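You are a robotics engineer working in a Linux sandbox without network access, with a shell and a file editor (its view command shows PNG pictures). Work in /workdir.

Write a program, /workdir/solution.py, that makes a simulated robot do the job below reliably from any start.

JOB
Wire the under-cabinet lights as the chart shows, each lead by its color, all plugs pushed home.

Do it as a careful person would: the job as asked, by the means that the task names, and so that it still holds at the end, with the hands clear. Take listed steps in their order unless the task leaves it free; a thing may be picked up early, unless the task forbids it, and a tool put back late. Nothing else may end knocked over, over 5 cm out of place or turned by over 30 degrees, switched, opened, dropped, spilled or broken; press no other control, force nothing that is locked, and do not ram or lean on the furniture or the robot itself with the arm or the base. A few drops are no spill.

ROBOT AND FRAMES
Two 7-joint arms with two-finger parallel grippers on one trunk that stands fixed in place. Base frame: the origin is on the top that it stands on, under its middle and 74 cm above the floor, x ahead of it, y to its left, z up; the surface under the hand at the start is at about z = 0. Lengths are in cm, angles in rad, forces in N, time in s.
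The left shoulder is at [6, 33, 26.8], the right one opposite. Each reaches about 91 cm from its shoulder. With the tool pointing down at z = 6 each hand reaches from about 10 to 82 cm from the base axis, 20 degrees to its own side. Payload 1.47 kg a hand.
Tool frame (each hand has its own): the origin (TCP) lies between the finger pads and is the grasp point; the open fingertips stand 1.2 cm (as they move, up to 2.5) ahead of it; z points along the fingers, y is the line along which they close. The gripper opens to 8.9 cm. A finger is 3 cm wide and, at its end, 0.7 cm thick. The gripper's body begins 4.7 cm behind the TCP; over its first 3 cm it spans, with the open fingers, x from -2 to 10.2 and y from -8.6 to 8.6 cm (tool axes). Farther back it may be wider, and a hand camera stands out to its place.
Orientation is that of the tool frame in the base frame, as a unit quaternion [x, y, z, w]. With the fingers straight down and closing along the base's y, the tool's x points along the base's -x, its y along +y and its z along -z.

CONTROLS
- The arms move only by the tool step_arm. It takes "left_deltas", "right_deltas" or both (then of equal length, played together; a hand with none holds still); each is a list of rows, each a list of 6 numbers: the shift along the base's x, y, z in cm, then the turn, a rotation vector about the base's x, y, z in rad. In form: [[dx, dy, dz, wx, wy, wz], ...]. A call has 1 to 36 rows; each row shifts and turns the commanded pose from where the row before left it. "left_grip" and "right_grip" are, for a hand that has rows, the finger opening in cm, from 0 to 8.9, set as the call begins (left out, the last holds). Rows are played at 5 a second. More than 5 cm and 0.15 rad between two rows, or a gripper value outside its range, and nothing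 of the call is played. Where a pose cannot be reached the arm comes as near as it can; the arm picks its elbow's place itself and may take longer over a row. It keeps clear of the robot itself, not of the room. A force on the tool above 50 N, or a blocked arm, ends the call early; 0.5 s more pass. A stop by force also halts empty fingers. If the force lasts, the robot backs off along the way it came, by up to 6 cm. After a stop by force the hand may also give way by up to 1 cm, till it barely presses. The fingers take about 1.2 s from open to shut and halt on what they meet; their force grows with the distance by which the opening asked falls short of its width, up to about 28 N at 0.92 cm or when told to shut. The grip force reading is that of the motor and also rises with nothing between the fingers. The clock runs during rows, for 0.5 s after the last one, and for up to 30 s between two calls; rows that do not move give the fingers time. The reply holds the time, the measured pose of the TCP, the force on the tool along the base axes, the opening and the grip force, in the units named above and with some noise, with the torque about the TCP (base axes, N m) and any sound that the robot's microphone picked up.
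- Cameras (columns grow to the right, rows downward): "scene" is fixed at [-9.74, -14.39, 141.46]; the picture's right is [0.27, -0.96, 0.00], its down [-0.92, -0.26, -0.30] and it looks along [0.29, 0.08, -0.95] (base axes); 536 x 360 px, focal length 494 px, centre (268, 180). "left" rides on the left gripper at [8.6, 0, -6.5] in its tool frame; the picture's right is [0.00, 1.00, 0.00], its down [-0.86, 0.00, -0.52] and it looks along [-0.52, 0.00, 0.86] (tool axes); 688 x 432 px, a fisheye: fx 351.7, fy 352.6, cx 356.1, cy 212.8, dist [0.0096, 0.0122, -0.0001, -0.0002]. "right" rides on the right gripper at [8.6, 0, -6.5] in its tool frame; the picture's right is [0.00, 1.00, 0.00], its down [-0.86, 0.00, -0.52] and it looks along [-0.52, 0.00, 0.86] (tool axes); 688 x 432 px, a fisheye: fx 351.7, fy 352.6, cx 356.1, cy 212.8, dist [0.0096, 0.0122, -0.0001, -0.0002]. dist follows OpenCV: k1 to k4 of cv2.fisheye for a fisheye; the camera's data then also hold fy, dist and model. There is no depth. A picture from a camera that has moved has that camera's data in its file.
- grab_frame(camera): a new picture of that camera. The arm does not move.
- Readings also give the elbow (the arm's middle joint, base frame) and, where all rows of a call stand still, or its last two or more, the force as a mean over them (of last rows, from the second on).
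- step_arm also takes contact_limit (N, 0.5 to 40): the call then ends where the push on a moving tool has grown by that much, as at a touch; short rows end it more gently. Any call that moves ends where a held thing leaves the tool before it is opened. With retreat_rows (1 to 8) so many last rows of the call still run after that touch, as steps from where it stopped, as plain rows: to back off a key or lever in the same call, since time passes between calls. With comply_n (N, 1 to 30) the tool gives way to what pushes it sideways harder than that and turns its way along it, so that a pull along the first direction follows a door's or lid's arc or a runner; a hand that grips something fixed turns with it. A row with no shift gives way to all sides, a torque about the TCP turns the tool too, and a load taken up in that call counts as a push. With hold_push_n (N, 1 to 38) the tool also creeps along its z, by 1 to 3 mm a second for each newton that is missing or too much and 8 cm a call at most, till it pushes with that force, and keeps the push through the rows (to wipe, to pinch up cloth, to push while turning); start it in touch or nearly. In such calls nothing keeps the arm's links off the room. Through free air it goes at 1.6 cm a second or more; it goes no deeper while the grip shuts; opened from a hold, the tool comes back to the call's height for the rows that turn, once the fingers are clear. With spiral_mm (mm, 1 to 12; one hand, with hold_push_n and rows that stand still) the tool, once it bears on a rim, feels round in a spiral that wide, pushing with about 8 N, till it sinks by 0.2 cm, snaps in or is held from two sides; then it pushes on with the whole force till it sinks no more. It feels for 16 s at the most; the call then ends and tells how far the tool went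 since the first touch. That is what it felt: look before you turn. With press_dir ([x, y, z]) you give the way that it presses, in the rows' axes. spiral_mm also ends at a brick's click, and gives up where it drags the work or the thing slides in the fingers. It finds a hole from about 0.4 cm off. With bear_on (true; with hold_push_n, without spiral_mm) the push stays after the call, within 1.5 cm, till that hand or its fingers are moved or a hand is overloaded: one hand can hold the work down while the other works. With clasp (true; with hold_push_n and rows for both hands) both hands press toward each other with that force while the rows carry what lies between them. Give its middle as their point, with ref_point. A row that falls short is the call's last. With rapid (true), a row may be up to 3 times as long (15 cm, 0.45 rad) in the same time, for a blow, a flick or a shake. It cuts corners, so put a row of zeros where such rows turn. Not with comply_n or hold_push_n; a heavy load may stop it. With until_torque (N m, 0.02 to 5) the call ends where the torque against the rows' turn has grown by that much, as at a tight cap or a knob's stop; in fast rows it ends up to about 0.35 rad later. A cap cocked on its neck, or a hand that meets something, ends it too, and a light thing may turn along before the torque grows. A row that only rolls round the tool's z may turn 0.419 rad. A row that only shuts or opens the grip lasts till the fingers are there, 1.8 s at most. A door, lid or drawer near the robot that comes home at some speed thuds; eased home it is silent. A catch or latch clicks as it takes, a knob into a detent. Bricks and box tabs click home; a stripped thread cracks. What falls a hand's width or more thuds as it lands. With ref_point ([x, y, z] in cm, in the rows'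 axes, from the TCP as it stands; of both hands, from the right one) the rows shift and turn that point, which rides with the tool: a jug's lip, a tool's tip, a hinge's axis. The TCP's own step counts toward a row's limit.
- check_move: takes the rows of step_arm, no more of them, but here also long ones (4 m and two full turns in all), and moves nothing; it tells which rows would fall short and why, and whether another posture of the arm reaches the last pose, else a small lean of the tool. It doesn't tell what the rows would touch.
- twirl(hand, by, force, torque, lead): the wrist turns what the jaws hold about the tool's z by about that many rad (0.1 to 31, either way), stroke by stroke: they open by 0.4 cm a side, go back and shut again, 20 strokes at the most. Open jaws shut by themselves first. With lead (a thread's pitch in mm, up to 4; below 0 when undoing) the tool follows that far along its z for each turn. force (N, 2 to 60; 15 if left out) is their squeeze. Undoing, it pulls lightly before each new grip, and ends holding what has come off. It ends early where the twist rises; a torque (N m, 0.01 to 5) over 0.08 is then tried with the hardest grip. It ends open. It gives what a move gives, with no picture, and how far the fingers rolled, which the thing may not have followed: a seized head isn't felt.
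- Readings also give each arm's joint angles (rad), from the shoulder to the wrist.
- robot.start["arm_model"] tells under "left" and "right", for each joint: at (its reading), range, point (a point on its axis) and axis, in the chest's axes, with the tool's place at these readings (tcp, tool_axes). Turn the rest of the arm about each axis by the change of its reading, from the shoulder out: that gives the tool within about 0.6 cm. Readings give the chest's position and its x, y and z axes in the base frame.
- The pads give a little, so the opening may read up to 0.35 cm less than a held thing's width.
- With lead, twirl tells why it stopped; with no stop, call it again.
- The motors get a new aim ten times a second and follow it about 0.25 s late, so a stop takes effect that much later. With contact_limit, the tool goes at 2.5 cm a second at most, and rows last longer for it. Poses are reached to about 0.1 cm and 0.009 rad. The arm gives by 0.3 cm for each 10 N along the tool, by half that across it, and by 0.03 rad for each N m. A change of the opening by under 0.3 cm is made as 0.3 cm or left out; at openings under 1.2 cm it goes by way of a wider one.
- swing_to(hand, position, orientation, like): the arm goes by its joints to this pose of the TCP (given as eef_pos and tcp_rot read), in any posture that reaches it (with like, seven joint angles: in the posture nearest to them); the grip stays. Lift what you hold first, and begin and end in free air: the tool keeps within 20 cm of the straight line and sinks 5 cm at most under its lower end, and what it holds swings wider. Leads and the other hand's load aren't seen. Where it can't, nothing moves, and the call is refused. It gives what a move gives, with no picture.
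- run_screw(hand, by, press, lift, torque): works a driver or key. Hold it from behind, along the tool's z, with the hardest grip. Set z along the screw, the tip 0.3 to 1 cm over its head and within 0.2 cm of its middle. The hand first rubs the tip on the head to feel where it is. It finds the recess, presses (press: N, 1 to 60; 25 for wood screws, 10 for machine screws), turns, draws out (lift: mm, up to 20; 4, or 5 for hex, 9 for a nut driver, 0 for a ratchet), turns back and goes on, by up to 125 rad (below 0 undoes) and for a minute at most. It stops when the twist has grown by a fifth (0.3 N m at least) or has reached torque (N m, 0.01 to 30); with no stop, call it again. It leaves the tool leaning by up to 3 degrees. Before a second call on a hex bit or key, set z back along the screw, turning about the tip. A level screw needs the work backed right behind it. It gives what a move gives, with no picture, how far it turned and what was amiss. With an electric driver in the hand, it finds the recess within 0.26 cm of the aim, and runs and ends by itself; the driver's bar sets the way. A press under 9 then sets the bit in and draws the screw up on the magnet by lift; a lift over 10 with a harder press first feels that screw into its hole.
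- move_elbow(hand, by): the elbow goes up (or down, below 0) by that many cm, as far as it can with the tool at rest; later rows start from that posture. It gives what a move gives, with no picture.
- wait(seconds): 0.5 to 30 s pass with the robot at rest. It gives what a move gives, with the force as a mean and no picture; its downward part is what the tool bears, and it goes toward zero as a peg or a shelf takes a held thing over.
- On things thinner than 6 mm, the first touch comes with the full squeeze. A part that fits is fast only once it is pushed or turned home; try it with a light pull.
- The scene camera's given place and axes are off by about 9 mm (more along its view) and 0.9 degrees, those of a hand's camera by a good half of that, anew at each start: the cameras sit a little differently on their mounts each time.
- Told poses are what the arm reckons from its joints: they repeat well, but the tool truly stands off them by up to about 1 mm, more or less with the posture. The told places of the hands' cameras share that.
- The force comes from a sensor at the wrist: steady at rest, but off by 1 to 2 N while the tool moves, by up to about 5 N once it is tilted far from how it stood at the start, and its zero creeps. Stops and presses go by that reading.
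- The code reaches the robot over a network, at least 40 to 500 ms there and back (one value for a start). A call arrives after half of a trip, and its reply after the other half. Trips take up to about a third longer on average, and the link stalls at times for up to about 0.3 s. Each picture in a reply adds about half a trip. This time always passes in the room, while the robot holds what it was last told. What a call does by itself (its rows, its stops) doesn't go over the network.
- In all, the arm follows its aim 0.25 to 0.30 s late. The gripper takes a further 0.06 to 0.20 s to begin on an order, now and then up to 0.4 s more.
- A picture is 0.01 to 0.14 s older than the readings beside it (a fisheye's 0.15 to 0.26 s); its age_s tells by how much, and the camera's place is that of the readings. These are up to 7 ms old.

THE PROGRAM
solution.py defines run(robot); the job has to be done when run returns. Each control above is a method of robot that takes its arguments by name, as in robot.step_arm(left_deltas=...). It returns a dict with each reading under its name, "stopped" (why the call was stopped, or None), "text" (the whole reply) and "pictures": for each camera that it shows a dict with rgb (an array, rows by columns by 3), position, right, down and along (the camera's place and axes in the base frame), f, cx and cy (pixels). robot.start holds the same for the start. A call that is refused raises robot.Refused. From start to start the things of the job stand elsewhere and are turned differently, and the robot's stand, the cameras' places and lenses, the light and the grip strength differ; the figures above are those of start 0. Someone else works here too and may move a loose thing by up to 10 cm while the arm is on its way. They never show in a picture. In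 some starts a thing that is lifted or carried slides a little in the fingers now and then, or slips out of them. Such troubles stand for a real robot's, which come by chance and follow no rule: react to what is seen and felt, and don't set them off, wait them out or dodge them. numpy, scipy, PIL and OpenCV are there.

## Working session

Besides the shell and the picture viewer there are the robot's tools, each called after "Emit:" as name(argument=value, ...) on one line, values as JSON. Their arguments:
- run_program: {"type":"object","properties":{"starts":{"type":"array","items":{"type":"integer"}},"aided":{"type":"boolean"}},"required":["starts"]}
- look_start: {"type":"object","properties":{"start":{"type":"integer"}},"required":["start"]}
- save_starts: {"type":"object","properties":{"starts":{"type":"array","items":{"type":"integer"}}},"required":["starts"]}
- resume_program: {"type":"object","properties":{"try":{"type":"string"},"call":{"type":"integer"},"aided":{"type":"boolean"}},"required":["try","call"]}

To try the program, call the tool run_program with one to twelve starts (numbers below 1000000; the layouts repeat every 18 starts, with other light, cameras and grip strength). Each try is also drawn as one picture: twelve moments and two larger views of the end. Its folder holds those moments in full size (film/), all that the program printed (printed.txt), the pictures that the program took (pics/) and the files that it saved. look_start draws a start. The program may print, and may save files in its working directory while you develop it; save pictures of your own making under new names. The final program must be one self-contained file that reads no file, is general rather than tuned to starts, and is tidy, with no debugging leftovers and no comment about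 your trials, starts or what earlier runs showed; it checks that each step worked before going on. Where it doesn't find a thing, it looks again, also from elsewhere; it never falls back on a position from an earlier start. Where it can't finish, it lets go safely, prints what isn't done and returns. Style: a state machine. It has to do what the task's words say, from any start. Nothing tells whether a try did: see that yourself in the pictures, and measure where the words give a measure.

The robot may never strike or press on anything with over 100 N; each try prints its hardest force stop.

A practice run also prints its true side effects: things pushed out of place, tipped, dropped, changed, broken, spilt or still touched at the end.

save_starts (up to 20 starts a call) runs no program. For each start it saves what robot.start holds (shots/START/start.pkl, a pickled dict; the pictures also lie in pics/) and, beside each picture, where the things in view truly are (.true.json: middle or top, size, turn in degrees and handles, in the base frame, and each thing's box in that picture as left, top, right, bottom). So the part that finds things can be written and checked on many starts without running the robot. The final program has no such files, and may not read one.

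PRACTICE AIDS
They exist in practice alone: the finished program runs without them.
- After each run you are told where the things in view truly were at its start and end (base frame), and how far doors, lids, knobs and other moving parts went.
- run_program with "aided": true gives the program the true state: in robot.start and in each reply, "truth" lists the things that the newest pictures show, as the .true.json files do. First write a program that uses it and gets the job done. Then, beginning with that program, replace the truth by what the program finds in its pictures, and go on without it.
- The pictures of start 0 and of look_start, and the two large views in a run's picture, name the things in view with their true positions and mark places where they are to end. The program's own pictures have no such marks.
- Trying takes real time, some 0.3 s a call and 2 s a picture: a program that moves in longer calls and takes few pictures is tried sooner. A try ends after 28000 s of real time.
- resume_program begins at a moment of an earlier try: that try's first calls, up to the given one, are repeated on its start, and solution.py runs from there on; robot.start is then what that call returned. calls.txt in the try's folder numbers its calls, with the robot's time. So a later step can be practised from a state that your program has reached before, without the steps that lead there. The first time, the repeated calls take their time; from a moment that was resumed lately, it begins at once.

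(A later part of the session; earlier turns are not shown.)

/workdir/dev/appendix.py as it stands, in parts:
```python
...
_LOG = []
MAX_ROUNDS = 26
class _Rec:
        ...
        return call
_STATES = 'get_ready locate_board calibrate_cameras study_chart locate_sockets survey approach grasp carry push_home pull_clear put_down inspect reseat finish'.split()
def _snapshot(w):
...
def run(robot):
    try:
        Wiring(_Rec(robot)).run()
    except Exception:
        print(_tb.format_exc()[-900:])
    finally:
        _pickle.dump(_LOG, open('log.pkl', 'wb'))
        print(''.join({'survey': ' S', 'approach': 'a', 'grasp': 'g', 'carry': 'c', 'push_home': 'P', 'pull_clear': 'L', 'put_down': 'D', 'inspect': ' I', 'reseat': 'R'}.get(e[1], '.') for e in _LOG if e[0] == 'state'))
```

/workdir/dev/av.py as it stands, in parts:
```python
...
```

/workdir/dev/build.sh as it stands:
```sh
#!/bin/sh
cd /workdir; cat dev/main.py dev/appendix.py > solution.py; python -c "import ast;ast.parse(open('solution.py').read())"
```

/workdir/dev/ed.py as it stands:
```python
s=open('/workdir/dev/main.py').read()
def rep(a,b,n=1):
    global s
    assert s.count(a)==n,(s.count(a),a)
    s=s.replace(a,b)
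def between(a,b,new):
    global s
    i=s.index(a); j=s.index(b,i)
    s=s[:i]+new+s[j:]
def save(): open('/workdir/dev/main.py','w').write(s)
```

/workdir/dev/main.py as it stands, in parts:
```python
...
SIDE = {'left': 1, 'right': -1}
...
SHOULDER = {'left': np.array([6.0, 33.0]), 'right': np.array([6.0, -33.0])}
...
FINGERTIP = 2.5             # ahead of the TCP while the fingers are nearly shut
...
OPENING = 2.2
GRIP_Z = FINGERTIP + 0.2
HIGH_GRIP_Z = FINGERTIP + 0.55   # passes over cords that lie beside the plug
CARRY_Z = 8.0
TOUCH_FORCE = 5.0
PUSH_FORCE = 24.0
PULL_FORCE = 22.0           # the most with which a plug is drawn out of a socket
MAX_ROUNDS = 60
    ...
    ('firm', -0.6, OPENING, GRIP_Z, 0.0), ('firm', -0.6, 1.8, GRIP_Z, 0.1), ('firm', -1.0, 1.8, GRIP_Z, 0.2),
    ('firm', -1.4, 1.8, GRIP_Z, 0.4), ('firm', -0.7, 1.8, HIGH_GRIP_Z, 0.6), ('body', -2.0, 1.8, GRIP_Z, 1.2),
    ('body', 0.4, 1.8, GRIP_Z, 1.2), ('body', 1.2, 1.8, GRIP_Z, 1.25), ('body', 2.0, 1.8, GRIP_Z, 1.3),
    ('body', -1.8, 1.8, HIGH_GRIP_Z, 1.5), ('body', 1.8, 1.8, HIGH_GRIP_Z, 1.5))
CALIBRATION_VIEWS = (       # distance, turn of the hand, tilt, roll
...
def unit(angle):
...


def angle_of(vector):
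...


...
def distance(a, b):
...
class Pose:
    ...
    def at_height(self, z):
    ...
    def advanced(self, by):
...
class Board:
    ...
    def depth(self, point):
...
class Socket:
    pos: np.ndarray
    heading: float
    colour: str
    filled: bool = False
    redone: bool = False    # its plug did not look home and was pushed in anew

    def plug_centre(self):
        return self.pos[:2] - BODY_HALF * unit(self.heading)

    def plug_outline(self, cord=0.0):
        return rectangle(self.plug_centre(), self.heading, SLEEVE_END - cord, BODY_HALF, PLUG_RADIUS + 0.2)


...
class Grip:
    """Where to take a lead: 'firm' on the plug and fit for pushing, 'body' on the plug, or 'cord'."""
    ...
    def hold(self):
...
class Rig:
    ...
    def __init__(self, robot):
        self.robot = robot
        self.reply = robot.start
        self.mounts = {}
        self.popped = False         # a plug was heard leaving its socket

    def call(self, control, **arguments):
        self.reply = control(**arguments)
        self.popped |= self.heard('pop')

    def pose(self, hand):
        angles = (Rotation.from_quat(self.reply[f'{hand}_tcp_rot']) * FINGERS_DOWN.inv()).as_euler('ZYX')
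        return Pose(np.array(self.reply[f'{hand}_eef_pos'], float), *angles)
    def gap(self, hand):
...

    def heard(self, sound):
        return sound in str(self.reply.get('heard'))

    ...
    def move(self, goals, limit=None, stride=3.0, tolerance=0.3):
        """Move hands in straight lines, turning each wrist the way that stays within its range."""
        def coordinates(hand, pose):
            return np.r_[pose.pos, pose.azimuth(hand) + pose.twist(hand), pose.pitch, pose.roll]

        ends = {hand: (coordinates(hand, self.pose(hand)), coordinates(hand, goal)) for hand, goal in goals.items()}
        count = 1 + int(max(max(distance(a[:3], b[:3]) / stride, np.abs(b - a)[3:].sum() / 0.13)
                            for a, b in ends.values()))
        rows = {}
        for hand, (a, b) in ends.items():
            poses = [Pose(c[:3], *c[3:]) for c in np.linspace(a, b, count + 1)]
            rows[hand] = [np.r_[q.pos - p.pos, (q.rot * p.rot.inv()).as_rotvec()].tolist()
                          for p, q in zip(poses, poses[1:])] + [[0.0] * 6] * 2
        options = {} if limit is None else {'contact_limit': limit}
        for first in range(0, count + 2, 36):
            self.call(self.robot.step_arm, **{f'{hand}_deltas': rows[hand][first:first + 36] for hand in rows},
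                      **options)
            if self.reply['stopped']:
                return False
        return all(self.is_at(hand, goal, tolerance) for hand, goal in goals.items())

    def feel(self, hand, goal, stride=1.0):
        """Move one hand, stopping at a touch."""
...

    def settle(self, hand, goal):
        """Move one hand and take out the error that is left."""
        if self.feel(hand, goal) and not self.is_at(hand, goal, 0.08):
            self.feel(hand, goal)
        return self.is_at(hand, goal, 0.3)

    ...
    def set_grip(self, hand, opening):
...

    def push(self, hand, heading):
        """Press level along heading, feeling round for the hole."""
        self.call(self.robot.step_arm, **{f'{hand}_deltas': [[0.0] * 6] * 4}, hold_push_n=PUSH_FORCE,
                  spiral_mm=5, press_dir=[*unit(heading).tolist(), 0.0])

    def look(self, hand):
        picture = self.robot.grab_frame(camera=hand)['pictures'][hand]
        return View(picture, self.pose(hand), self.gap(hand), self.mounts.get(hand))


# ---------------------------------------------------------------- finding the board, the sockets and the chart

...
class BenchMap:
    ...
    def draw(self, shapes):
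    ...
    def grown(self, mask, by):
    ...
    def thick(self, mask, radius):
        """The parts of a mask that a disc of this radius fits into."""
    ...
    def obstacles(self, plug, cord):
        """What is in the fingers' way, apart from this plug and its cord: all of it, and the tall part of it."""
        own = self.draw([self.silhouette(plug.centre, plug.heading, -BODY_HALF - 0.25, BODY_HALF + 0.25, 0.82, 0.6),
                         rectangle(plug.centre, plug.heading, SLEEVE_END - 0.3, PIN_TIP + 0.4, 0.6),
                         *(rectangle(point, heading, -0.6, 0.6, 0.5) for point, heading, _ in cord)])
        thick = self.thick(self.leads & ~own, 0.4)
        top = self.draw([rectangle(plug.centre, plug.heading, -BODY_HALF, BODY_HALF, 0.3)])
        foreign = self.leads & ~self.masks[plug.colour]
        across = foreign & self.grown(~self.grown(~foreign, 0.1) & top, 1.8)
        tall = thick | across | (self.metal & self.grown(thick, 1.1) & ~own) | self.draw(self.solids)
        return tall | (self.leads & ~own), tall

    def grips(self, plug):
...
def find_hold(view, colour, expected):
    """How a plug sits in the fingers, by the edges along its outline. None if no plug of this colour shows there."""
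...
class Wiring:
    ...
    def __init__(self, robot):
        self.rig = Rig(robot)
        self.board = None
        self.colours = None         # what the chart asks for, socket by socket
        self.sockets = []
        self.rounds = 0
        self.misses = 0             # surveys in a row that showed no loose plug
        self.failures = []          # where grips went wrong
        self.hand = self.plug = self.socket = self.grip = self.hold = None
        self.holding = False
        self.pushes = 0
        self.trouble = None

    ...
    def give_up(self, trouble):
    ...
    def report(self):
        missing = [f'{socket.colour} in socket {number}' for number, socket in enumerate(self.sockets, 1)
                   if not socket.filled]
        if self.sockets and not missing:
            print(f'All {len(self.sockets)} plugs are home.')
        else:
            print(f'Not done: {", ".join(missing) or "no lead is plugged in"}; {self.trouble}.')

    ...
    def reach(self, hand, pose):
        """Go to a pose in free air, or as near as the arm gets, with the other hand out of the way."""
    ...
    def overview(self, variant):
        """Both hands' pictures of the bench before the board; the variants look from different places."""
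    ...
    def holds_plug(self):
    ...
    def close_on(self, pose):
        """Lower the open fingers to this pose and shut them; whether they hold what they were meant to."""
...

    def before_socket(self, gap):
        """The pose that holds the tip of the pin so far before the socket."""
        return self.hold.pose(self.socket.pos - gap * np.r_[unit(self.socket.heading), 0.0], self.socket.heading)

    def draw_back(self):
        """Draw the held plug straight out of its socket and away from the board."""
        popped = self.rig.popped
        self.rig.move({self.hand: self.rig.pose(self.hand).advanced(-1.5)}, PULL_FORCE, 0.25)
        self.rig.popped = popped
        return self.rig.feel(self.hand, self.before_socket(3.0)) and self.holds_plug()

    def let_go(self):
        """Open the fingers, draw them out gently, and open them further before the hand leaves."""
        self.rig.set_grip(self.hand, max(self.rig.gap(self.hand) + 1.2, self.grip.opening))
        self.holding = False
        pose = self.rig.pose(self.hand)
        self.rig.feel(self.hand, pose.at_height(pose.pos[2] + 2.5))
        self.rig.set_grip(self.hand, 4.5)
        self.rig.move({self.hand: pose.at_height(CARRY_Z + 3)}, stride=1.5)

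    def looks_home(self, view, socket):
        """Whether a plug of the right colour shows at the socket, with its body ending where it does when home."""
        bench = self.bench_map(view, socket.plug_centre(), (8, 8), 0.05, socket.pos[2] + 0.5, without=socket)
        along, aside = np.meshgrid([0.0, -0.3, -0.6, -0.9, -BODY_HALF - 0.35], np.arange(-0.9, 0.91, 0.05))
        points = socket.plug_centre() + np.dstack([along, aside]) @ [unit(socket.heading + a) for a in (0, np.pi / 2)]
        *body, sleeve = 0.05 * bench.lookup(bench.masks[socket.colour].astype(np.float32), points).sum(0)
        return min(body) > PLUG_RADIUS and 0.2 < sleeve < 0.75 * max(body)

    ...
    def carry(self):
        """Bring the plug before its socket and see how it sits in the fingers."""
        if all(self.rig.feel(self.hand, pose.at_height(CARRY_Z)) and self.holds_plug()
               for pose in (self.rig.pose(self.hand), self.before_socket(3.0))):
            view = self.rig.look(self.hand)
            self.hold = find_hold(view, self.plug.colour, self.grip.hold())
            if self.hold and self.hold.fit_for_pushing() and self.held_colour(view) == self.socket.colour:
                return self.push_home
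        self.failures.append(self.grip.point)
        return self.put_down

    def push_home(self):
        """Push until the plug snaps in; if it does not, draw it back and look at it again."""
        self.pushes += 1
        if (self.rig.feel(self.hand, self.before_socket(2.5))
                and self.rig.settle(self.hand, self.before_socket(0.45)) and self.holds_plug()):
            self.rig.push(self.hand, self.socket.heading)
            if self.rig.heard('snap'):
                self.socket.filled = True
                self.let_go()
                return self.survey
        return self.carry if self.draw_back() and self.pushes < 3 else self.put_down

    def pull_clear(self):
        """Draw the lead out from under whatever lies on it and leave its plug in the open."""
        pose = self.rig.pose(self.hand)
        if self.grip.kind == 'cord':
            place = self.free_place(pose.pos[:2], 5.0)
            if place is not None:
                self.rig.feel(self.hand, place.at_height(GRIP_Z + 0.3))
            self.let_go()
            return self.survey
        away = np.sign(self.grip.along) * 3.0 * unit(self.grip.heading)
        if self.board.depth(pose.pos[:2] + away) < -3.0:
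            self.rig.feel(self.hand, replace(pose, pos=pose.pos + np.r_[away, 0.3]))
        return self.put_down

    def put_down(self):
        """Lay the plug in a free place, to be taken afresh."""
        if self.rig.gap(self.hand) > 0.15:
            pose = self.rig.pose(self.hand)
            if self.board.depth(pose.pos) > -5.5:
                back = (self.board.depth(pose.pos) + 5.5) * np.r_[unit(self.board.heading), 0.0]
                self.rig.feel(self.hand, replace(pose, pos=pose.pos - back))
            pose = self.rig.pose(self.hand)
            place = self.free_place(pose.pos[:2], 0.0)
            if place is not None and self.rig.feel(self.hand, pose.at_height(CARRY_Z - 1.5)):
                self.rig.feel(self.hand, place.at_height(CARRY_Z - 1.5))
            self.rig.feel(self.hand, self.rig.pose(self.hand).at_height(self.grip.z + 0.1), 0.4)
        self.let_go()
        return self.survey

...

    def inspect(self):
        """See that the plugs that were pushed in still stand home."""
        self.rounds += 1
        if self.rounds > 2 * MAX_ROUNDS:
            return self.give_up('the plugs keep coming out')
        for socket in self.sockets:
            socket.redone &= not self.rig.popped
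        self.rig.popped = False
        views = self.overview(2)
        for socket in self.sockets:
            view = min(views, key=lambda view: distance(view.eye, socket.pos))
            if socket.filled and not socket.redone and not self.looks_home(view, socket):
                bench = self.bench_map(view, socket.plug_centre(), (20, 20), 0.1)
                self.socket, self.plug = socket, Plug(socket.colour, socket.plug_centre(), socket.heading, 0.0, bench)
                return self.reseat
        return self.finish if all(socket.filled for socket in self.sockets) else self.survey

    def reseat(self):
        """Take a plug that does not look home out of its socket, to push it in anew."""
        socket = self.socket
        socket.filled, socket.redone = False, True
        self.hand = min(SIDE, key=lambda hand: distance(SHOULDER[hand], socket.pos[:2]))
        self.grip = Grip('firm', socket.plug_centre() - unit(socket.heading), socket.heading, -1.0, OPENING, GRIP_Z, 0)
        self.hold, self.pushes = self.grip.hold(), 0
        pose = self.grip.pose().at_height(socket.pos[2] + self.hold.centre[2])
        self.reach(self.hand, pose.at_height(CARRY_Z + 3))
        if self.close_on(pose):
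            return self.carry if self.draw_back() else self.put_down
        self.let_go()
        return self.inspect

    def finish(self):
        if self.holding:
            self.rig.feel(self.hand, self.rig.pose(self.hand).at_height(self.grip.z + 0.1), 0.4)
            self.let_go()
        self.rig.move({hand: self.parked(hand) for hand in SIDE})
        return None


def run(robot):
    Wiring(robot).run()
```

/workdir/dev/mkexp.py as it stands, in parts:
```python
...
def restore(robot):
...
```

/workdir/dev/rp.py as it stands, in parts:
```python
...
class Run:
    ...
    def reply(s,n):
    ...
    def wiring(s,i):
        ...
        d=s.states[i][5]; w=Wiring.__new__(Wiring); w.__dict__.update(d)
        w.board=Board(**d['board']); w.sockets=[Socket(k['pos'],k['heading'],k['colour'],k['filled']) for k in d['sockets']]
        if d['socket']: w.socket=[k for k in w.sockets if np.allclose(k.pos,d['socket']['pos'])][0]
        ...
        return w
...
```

```bash
cd /workdir && cat > /tmp/e2.py <<'EOF'
import sys; sys.path.insert(0,'/workdir/dev')
from ed import *
rep("""PUSH_FORCE = 24.0
""","""PUSH_FORCE = 25.0
AIM_HIGH = 0.07             # a pin that meets the hole's upper rim slides in, on the lower rim it digs in
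""")
rep("""    ('firm', -1.4, 1.8, GRIP_Z, 0.4), ('firm', -0.7, 1.8, HIGH_GRIP_Z, 0.6), ('body', -2.0, 1.8, GRIP_Z, 1.2),
    ('body', 0.4, 1.8, GRIP_Z, 1.2), ('body', 1.2, 1.8, GRIP_Z, 1.25), ('body', 2.0, 1.8, GRIP_Z, 1.3),
    ('body', -1.8, 1.8, HIGH_GRIP_Z, 1.5), ('body', 1.8, 1.8, HIGH_GRIP_Z, 1.5))""",
"""    ('firm', -1.4, 1.8, GRIP_Z, 0.4), ('firm', -0.3, 1.8, GRIP_Z, 0.5), ('firm', -0.7, 1.8, HIGH_GRIP_Z, 0.6),
    ('body', -2.0, 1.8, GRIP_Z, 1.2), ('body', 0.4, 1.8, GRIP_Z, 1.2), ('body', 1.2, 1.8, GRIP_Z, 1.25),
    ('body', 2.0, 1.8, GRIP_Z, 1.3), ('body', -1.8, 1.8, HIGH_GRIP_Z, 1.5), ('body', 1.8, 1.8, HIGH_GRIP_Z, 1.5))""")
rep("""    filled: bool = False
    redone: bool = False    # its plug did not look home and was pushed in anew
""","""    filled: bool = False
    snapped: bool = False   # its plug was heard going home
    jolts: int = 0          # the count of jolts when its plug was last pushed
    presses: int = 0        # how often its plug was pressed again
""")
rep("""        self.popped = False         # a plug was heard leaving its socket

    def call(self, control, **arguments):
        self.reply = control(**arguments)
        self.popped |= self.heard('pop')
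""","""        self.popped = False         # a plug was heard leaving its socket
        self.jolts = 0              # touches and tugs so far; any of them may have loosened a plug

    def call(self, control, **arguments):
        self.reply = control(**arguments)
        self.popped |= self.heard('pop')
        self.jolts += self.heard('pop')
""")
rep("""    def heard(self, sound):""","""    def force(self, hand):
        return np.array(self.reply[f'{hand}_contact_force'], float)

    def heard(self, sound):""")
rep("""                      **options)
            if self.reply['stopped']:
                return False
""","""                      **options)
            if self.reply['stopped'] or any(np.linalg.norm(self.force(hand)) > 1.5 * TOUCH_FORCE for hand in goals):
                self.jolts += 1
            if self.reply['stopped']:
                return False
""")
rep('''    def settle(self, hand, goal):''','''    def haul(self, hand, goal):
        """Move a held lead; where it catches, go back a little so that it is slack again."""
        start = self.pose(hand)
        if self.feel(hand, goal):
            return True
        pose = self.pose(hand)
        share = 2.5 / max(distance(start.pos, pose.pos), 2.5)
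        self.feel(hand, replace(pose, pos=pose.pos + share * (start.pos - pose.pos)))
        return False

    def settle(self, hand, goal):''')
between('    def push(self, hand, heading):','    def look(self, hand):','''    def push(self, hand, heading):
        """Push level along heading till the tool bears hard, giving way to the sides."""
        self.call(self.robot.step_arm, **{f'{hand}_deltas': [[*(0.12 * unit(heading)).tolist(), 0, 0, 0, 0]] * 36},
                  contact_limit=PUSH_FORCE, comply_n=3)

    def feel_for_hole(self, hand, heading):
        """Push level along heading, feeling round in a spiral."""
        self.call(self.robot.step_arm, **{f'{hand}_deltas': [[0.0] * 6] * 4}, hold_push_n=PUSH_FORCE,
                  spiral_mm=5, press_dir=[*unit(heading).tolist(), 0.0])

''')
rep("""        across = foreign & self.grown(~self.grown(~foreign, 0.1) & top, 1.8)
        tall = thick | across | (self.metal & self.grown(thick, 1.1) & ~own) | self.draw(self.solids)
        return tall | (self.leads & ~own), tall
""","""        other_cords = self.thick(foreign, 0.12)
        across = foreign & self.grown(other_cords & top, 1.7)
        tall = thick | across | (self.metal & self.grown(thick, 1.1) & ~own) | self.draw(self.solids)
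        return tall | (self.leads & ~own) | other_cords, tall
""")
between('    def before_socket(self, gap):','    def looks_home(self, view, socket):','''    def before_socket(self, gap):
        """The pose that holds the tip of the pin so far before the socket."""
        tip = self.socket.pos + np.r_[-gap * unit(self.socket.heading), AIM_HIGH]
        return self.hold.pose(tip, self.socket.heading)

    def draw_back(self):
        """Draw the held plug straight away from its socket; whether it came clear."""
        self.rig.move({self.hand: self.rig.pose(self.hand).advanced(-2.5)}, PULL_FORCE, 0.25)
        return self.board.depth(self.rig.pose(self.hand).pos) < self.board.depth(self.before_socket(0.3).pos)

    def let_go(self):
        """Open the fingers and draw them out gently, giving way to a cord that hangs on them."""
        self.rig.set_grip(self.hand, max(self.rig.gap(self.hand) + 1.2, self.grip.opening))
        self.holding = False
        pose = self.rig.pose(self.hand)
        self.rig.feel(self.hand, pose.at_height(pose.pos[2] + 2.5))
        self.rig.set_grip(self.hand, 4.5)
        for _ in range(4):
            if self.rig.feel(self.hand, self.rig.pose(self.hand).at_height(CARRY_Z + 3)):
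                break
            pose, tug = self.rig.pose(self.hand), self.rig.force(self.hand)
            self.rig.feel(self.hand, replace(pose, pos=pose.pos + np.r_[1.5 * unit(angle_of(tug)), 0.0]))

''')
rep("""        if all(self.rig.feel(self.hand, pose.at_height(CARRY_Z)) and self.holds_plug()""","""        if all(self.rig.haul(self.hand, pose.at_height(CARRY_Z)) and self.holds_plug()""")
between('    def push_home(self):','    def pull_clear(self):','''    def push_home(self):
        """Push until the plug snaps in; if it does not, draw it back and look at it again."""
        self.pushes += 1
        if not (self.rig.feel(self.hand, self.before_socket(2.5))
                and self.rig.settle(self.hand, self.before_socket(0.45)) and self.holds_plug()):
            return self.put_down
        push = self.rig.feel_for_hole if self.pushes == 3 else self.rig.push
        push(self.hand, self.socket.heading)
        self.socket.snapped = self.rig.heard('snap')
        if not self.socket.snapped and self.draw_back() and self.holds_plug():
            return self.carry if self.pushes < 3 else self.put_down
        self.socket.filled, self.socket.jolts, self.socket.presses = True, self.rig.jolts, 0
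        self.let_go()
        return self.survey if self.socket.snapped else self.press

''')
rep("""                self.rig.feel(self.hand, place.at_height(GRIP_Z + 0.3))""","""                self.rig.haul(self.hand, place.at_height(GRIP_Z + 0.3))""")
rep("""            self.rig.feel(self.hand, replace(pose, pos=pose.pos + np.r_[away, 0.3]))""","""            self.rig.haul(self.hand, replace(pose, pos=pose.pos + np.r_[away, 0.3]))""")
rep("""                self.rig.feel(self.hand, place.at_height(CARRY_Z - 1.5))""","""                self.rig.haul(self.hand, place.at_height(CARRY_Z - 1.5))""")
between('    def inspect(self):','    def finish(self):','''    def inspect(self):
        """Find the plugs that do not look home and, once all are in, those that a jolt may have loosened."""
        self.rounds += 1
        if self.rounds > 2 * MAX_ROUNDS:
            return self.give_up('the plugs keep coming out')
        if self.rig.popped:
            self.rig.popped = False
            for socket in self.sockets:
                socket.presses = 0
        views = self.overview(2)
        complete = all(socket.filled for socket in self.sockets)
        for socket in self.sockets:
            if socket.filled and socket.presses < 2:
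                view = min(views, key=lambda view: distance(view.eye, socket.pos))
                loosened = complete and (socket.jolts < self.rig.jolts or not socket.snapped)
                if loosened or not self.looks_home(view, socket):
                    self.doubtful.append(socket)
        if self.doubtful:
            return self.next_doubtful
        return self.finish if complete else self.survey

    def next_doubtful(self):
        if not self.doubtful:
            return self.inspect
        self.socket = self.doubtful.pop(0)
        self.hand = min(SIDE, key=lambda hand: distance(SHOULDER[hand], self.socket.pos[:2]))
        return self.press

    def press(self):
        """Take a plug where it stands in its socket and push it home; a socket that holds none is open again."""
        socket = self.socket
        socket.presses += 1
        self.grip = Grip('firm', socket.plug_centre() - 1.3 * unit(socket.heading), socket.heading, -1.3, OPENING,
                         socket.pos[2] + FINGERTIP - 0.4, 0.0)
        self.reach(self.hand, self.grip.pose().at_height(CARRY_Z + 3))
        if self.close_on(self.grip.pose()):
            self.rig.push(self.hand, socket.heading)
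            socket.snapped |= self.rig.heard('snap')
            socket.jolts = self.rig.jolts
        elif self.rig.gap(self.hand) < 1.0:
            socket.filled = socket.snapped = False
        self.let_go()
        return self.next_doubtful

''')
rep("""        self.hand = self.plug = self.socket = self.grip = self.hold = None""","""        self.doubtful = []          # sockets whose plugs are to be pressed again
        self.hand = self.plug = self.socket = self.grip = self.hold = None""")
rep("""                   if not socket.filled]
        if self.sockets""","""                   if not socket.snapped]
        if self.sockets""")
rep("""        return self.finish if complete else self.survey
""","""        if not complete:
            return self.survey
        return self.finish if all(socket.snapped for socket in self.sockets) else self.give_up('it does not snap in')
""")
save()
EOF
python /tmp/e2.py && sed -i "s/inspect reseat finish'/inspect press finish'/; s/'reseat': 'R'/'press': 'R'/; s/MAX_ROUNDS = 26/MAX_ROUNDS = 30/" dev/appendix.py && sed -i "s/Socket(k\['pos'\],k\['heading'\],k\['colour'\],k\['filled'\])/Socket(k['pos'],k['heading'],k['colour'],k['filled'],k.get('snapped',k['filled']))/" dev/rp.py && cat > dev/exp3.py <<'EOF'
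def run(robot):
    w=restore(robot); rig=w.rig; h=w.hand
    call=rig.call
    def loud(control,**kw):
        call(control,**kw); q=rig.reply
        print(q['time_s'],q[h+'_eef_pos'],round(np.degrees(rig.pose(h).pitch)),q[h+'_finger_gap'],q[h+'_contact_force'],q.get('heard') or '',(q['stopped'] or '')[:50])
    rig.call=loud
    w.hold=find_hold(rig.look(h),w.plug.colour,w.grip.hold())
    print(w.push_home().__name__)
    print(w.press().__name__)
    # pull it 0.4 out, let go, and press again
    w.close_on(w.grip.pose()); rig.move({h:rig.pose(h).advanced(-.9)},None,.2); w.let_go()
    print([t['centre'] for t in rig.reply.get('truth',[]) if t['name']=='red plug'])
    print(w.press().__name__)
EOF
python dev/mkexp.py 014_start33 8 dev/exp3.py
```

```text
resume at call 65 right red [ 42.39 -12.91   3.3 ]
```

Emit:
resume_program(try="014_start33", call=65, aided=true)

```text
start 33: the program ran to its end; ended at 238 s after 37 calls; force stops 0; side effects: none; picture: runs/018_start33/film.png
truly, at the start (base frame, cm): yellow lead middle [22.0, 16.5, 0.3]; yellow plug middle [29.9, 25.2, 0.6], turned -55.0 degrees; yellow plug middle [33.3, 20.3, 0.6], turned -56.0 degrees; black lead middle [19.2, 7.7, 0.4]; black plug middle [28.5, 14.8, 0.6], turned -66.0 degrees; black plug middle [30.9, 9.4, 0.6], turned -69.0 degrees; red lead middle [26.2, -8.9, 0.3]; red plug middle [36.9, -3.8, 0.6], turned -79.0 degrees; red plug middle [38.0, -9.7, 0.6], turned -79.0 degrees; blue lead middle [26.3, -27.5, 0.4]; blue plug middle [35.0, -19.2, 0.6], turned -59.0 degrees; blue plug middle [37.5, -24.7, 0.6], turned -61.0 degrees; green lead middle [22.6, -33.2, 0.3]; green plug middle [33.9, -35.4, 0.6], turned -115.0 degrees; green plug middle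 [32.3, -40.1, 0.6], turned -113.0 degrees; wiring chart middle [71.4, -1.8, 13.3], turned -90.0 degrees
truly, at the end (base frame, cm): yellow lead middle [22.0, 16.5, 0.3]; yellow plug middle [29.9, 25.2, 0.6], turned -55.0 degrees; yellow plug middle [33.3, 20.3, 0.6], turned -56.0 degrees; black lead middle [19.2, 7.7, 0.4]; black plug middle [28.5, 14.8, 0.6], turned -66.0 degrees; black plug middle [30.9, 9.4, 0.6], turned -69.0 degrees; red lead middle [27.5, -10.9, 0.3]; red plug middle [36.9, -3.8, 0.6], turned -79.0 degrees; red plug middle [40.2, -13.1, 0.6], turned -84.0 degrees; blue lead middle [26.3, -27.5, 0.4]; blue plug middle [35.0, -19.2, 0.6], turned -59.0 degrees; blue plug middle [37.5, -24.7, 0.6], turned -61.0 degrees; green lead middle [22.6, -33.2, 0.3]; green plug middle [33.9, -35.4, 0.6], turned -115.0 degrees; green plug middle [32.3, -40.1, 0.6], turned -113.0 degrees; wiring chart middle [71.4, -1.8, 13.3], turned -90.0 degrees
149.1 [36.9, -12.9, 5.47] 1 1.24 [0.2, -0.2, -0.6]  
151.2 [38.95, -12.93, 5.47] 0 1.24 [0.2, -0.6, 0.0]  
156.9 [40.47, -12.92, 5.41] 2 1.24 [-2.2, -1.0, 0.2] snap stopped in row 24 (right hand): the force on the t
159.2 [40.47, -12.92, 5.41] 2 2.44 [-0.5, -0.4, 0.1]  
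161.6 [40.48, -12.96, 7.9] 2 2.44 [0.2, -0.1, -0.1]  
164.0 [40.47, -12.96, 7.89] 2 4.52 [0.1, -0.1, -0.2]  
166.6 [40.44, -12.94, 11.02] 2 4.52 [0.0, -0.6, 0.1]  
survey
168.1 [39.83, -12.84, 11.01] 0 4.52 [-0.1, -0.6, -0.2]  
170.5 [39.85, -12.84, 11.02] 0 2.24 [0.0, -0.7, 0.0]  
172.6 [39.74, -12.98, 9.19] 0 2.24 [-0.3, -0.7, 0.4]  
174.1 [39.81, -12.86, 9.2] 0 2.24 [-0.2, -0.9, 0.3]  
177.4 [39.77, -12.85, 5.37] -1 2.24 [0.2, -0.5, 0.3]  
180.0 [39.76, -12.89, 5.35] -1 1.24 [-0.3, -2.6, 0.1]  
183.4 [39.76, -12.91, 5.27] -1 1.24 [-0.5, -1.7, 0.5]  stopped in row 13 (right hand): the force on the t
185.7 [39.76, -12.91, 5.27] -1 2.44 [0.2, -0.3, 0.3]  
188.1 [39.74, -12.87, 7.73] -1 2.44 [0.0, -0.5, 0.1]  
190.4 [39.74, -12.88, 7.73] -1 4.52 [0.1, -0.5, 0.2]  
193.1 [39.74, -12.86, 11.08] -1 4.52 [-0.1, -0.7, 0.1]  
next_doubtful
195.6 [39.73, -12.86, 11.07] -1 2.24 [-0.1, -0.7, 0.2]  
197.7 [39.82, -12.94, 9.23] 0 2.24 [0.0, -0.8, 0.0]  
201.1 [39.81, -12.97, 5.35] 0 2.24 [0.1, -0.2, 0.2]  
204.1 [39.8, -12.94, 5.36] 0 1.24 [-0.3, 1.6, 0.3]  
206.5 [38.9, -12.94, 5.37] 0 1.24 [-0.1, 0.9, 0.5] pop 
208.8 [38.9, -12.94, 5.37] 0 2.44 [0.4, -0.6, 0.2]  
211.2 [38.94, -12.92, 7.86] 0 2.44 [0.0, -0.4, 0.0]  
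213.5 [38.94, -12.92, 7.86] 0 4.52 [0.2, -0.3, -0.1]  
216.1 [38.92, -12.91, 11.01] 0 4.52 [-0.2, -0.2, 0.2]  
[[36.9, -3.8, 0.6], [40.2, -13.1, 0.6]]
217.7 [39.81, -12.93, 10.98] 0 4.52 [-0.1, -0.9, 0.0]  
220.0 [39.8, -12.94, 10.97] 0 2.24 [-0.1, -1.0, -0.1]  
222.0 [39.75, -12.92, 9.24] 0 2.24 [-0.1, -0.5, 0.3]  
225.3 [39.78, -12.9, 5.48] 0 2.24 [0.0, -0.6, 0.1]  
227.6 [39.78, -12.9, 5.48] 0 0.0 [-0.1, -0.6, 0.2]  
229.9 [39.78, -12.91, 5.48] 0 2.2 [0.0, -0.5, 0.2]  
232.3 [39.82, -12.93, 7.94] 0 2.2 [0.1, -0.8, 0.0]  
234.9 [39.81, -12.92, 7.93] 0 4.48 [0.2, -0.9, 0.1]  
237.4 [39.78, -12.9, 11.05] 0 4.48 [0.1, -0.6, 0.3]  
next_doubtful
```

```bash
cd /workdir && sh dev/build.sh && cp dev/main.py dev/main_v019.py
```

```text
(no output)
```

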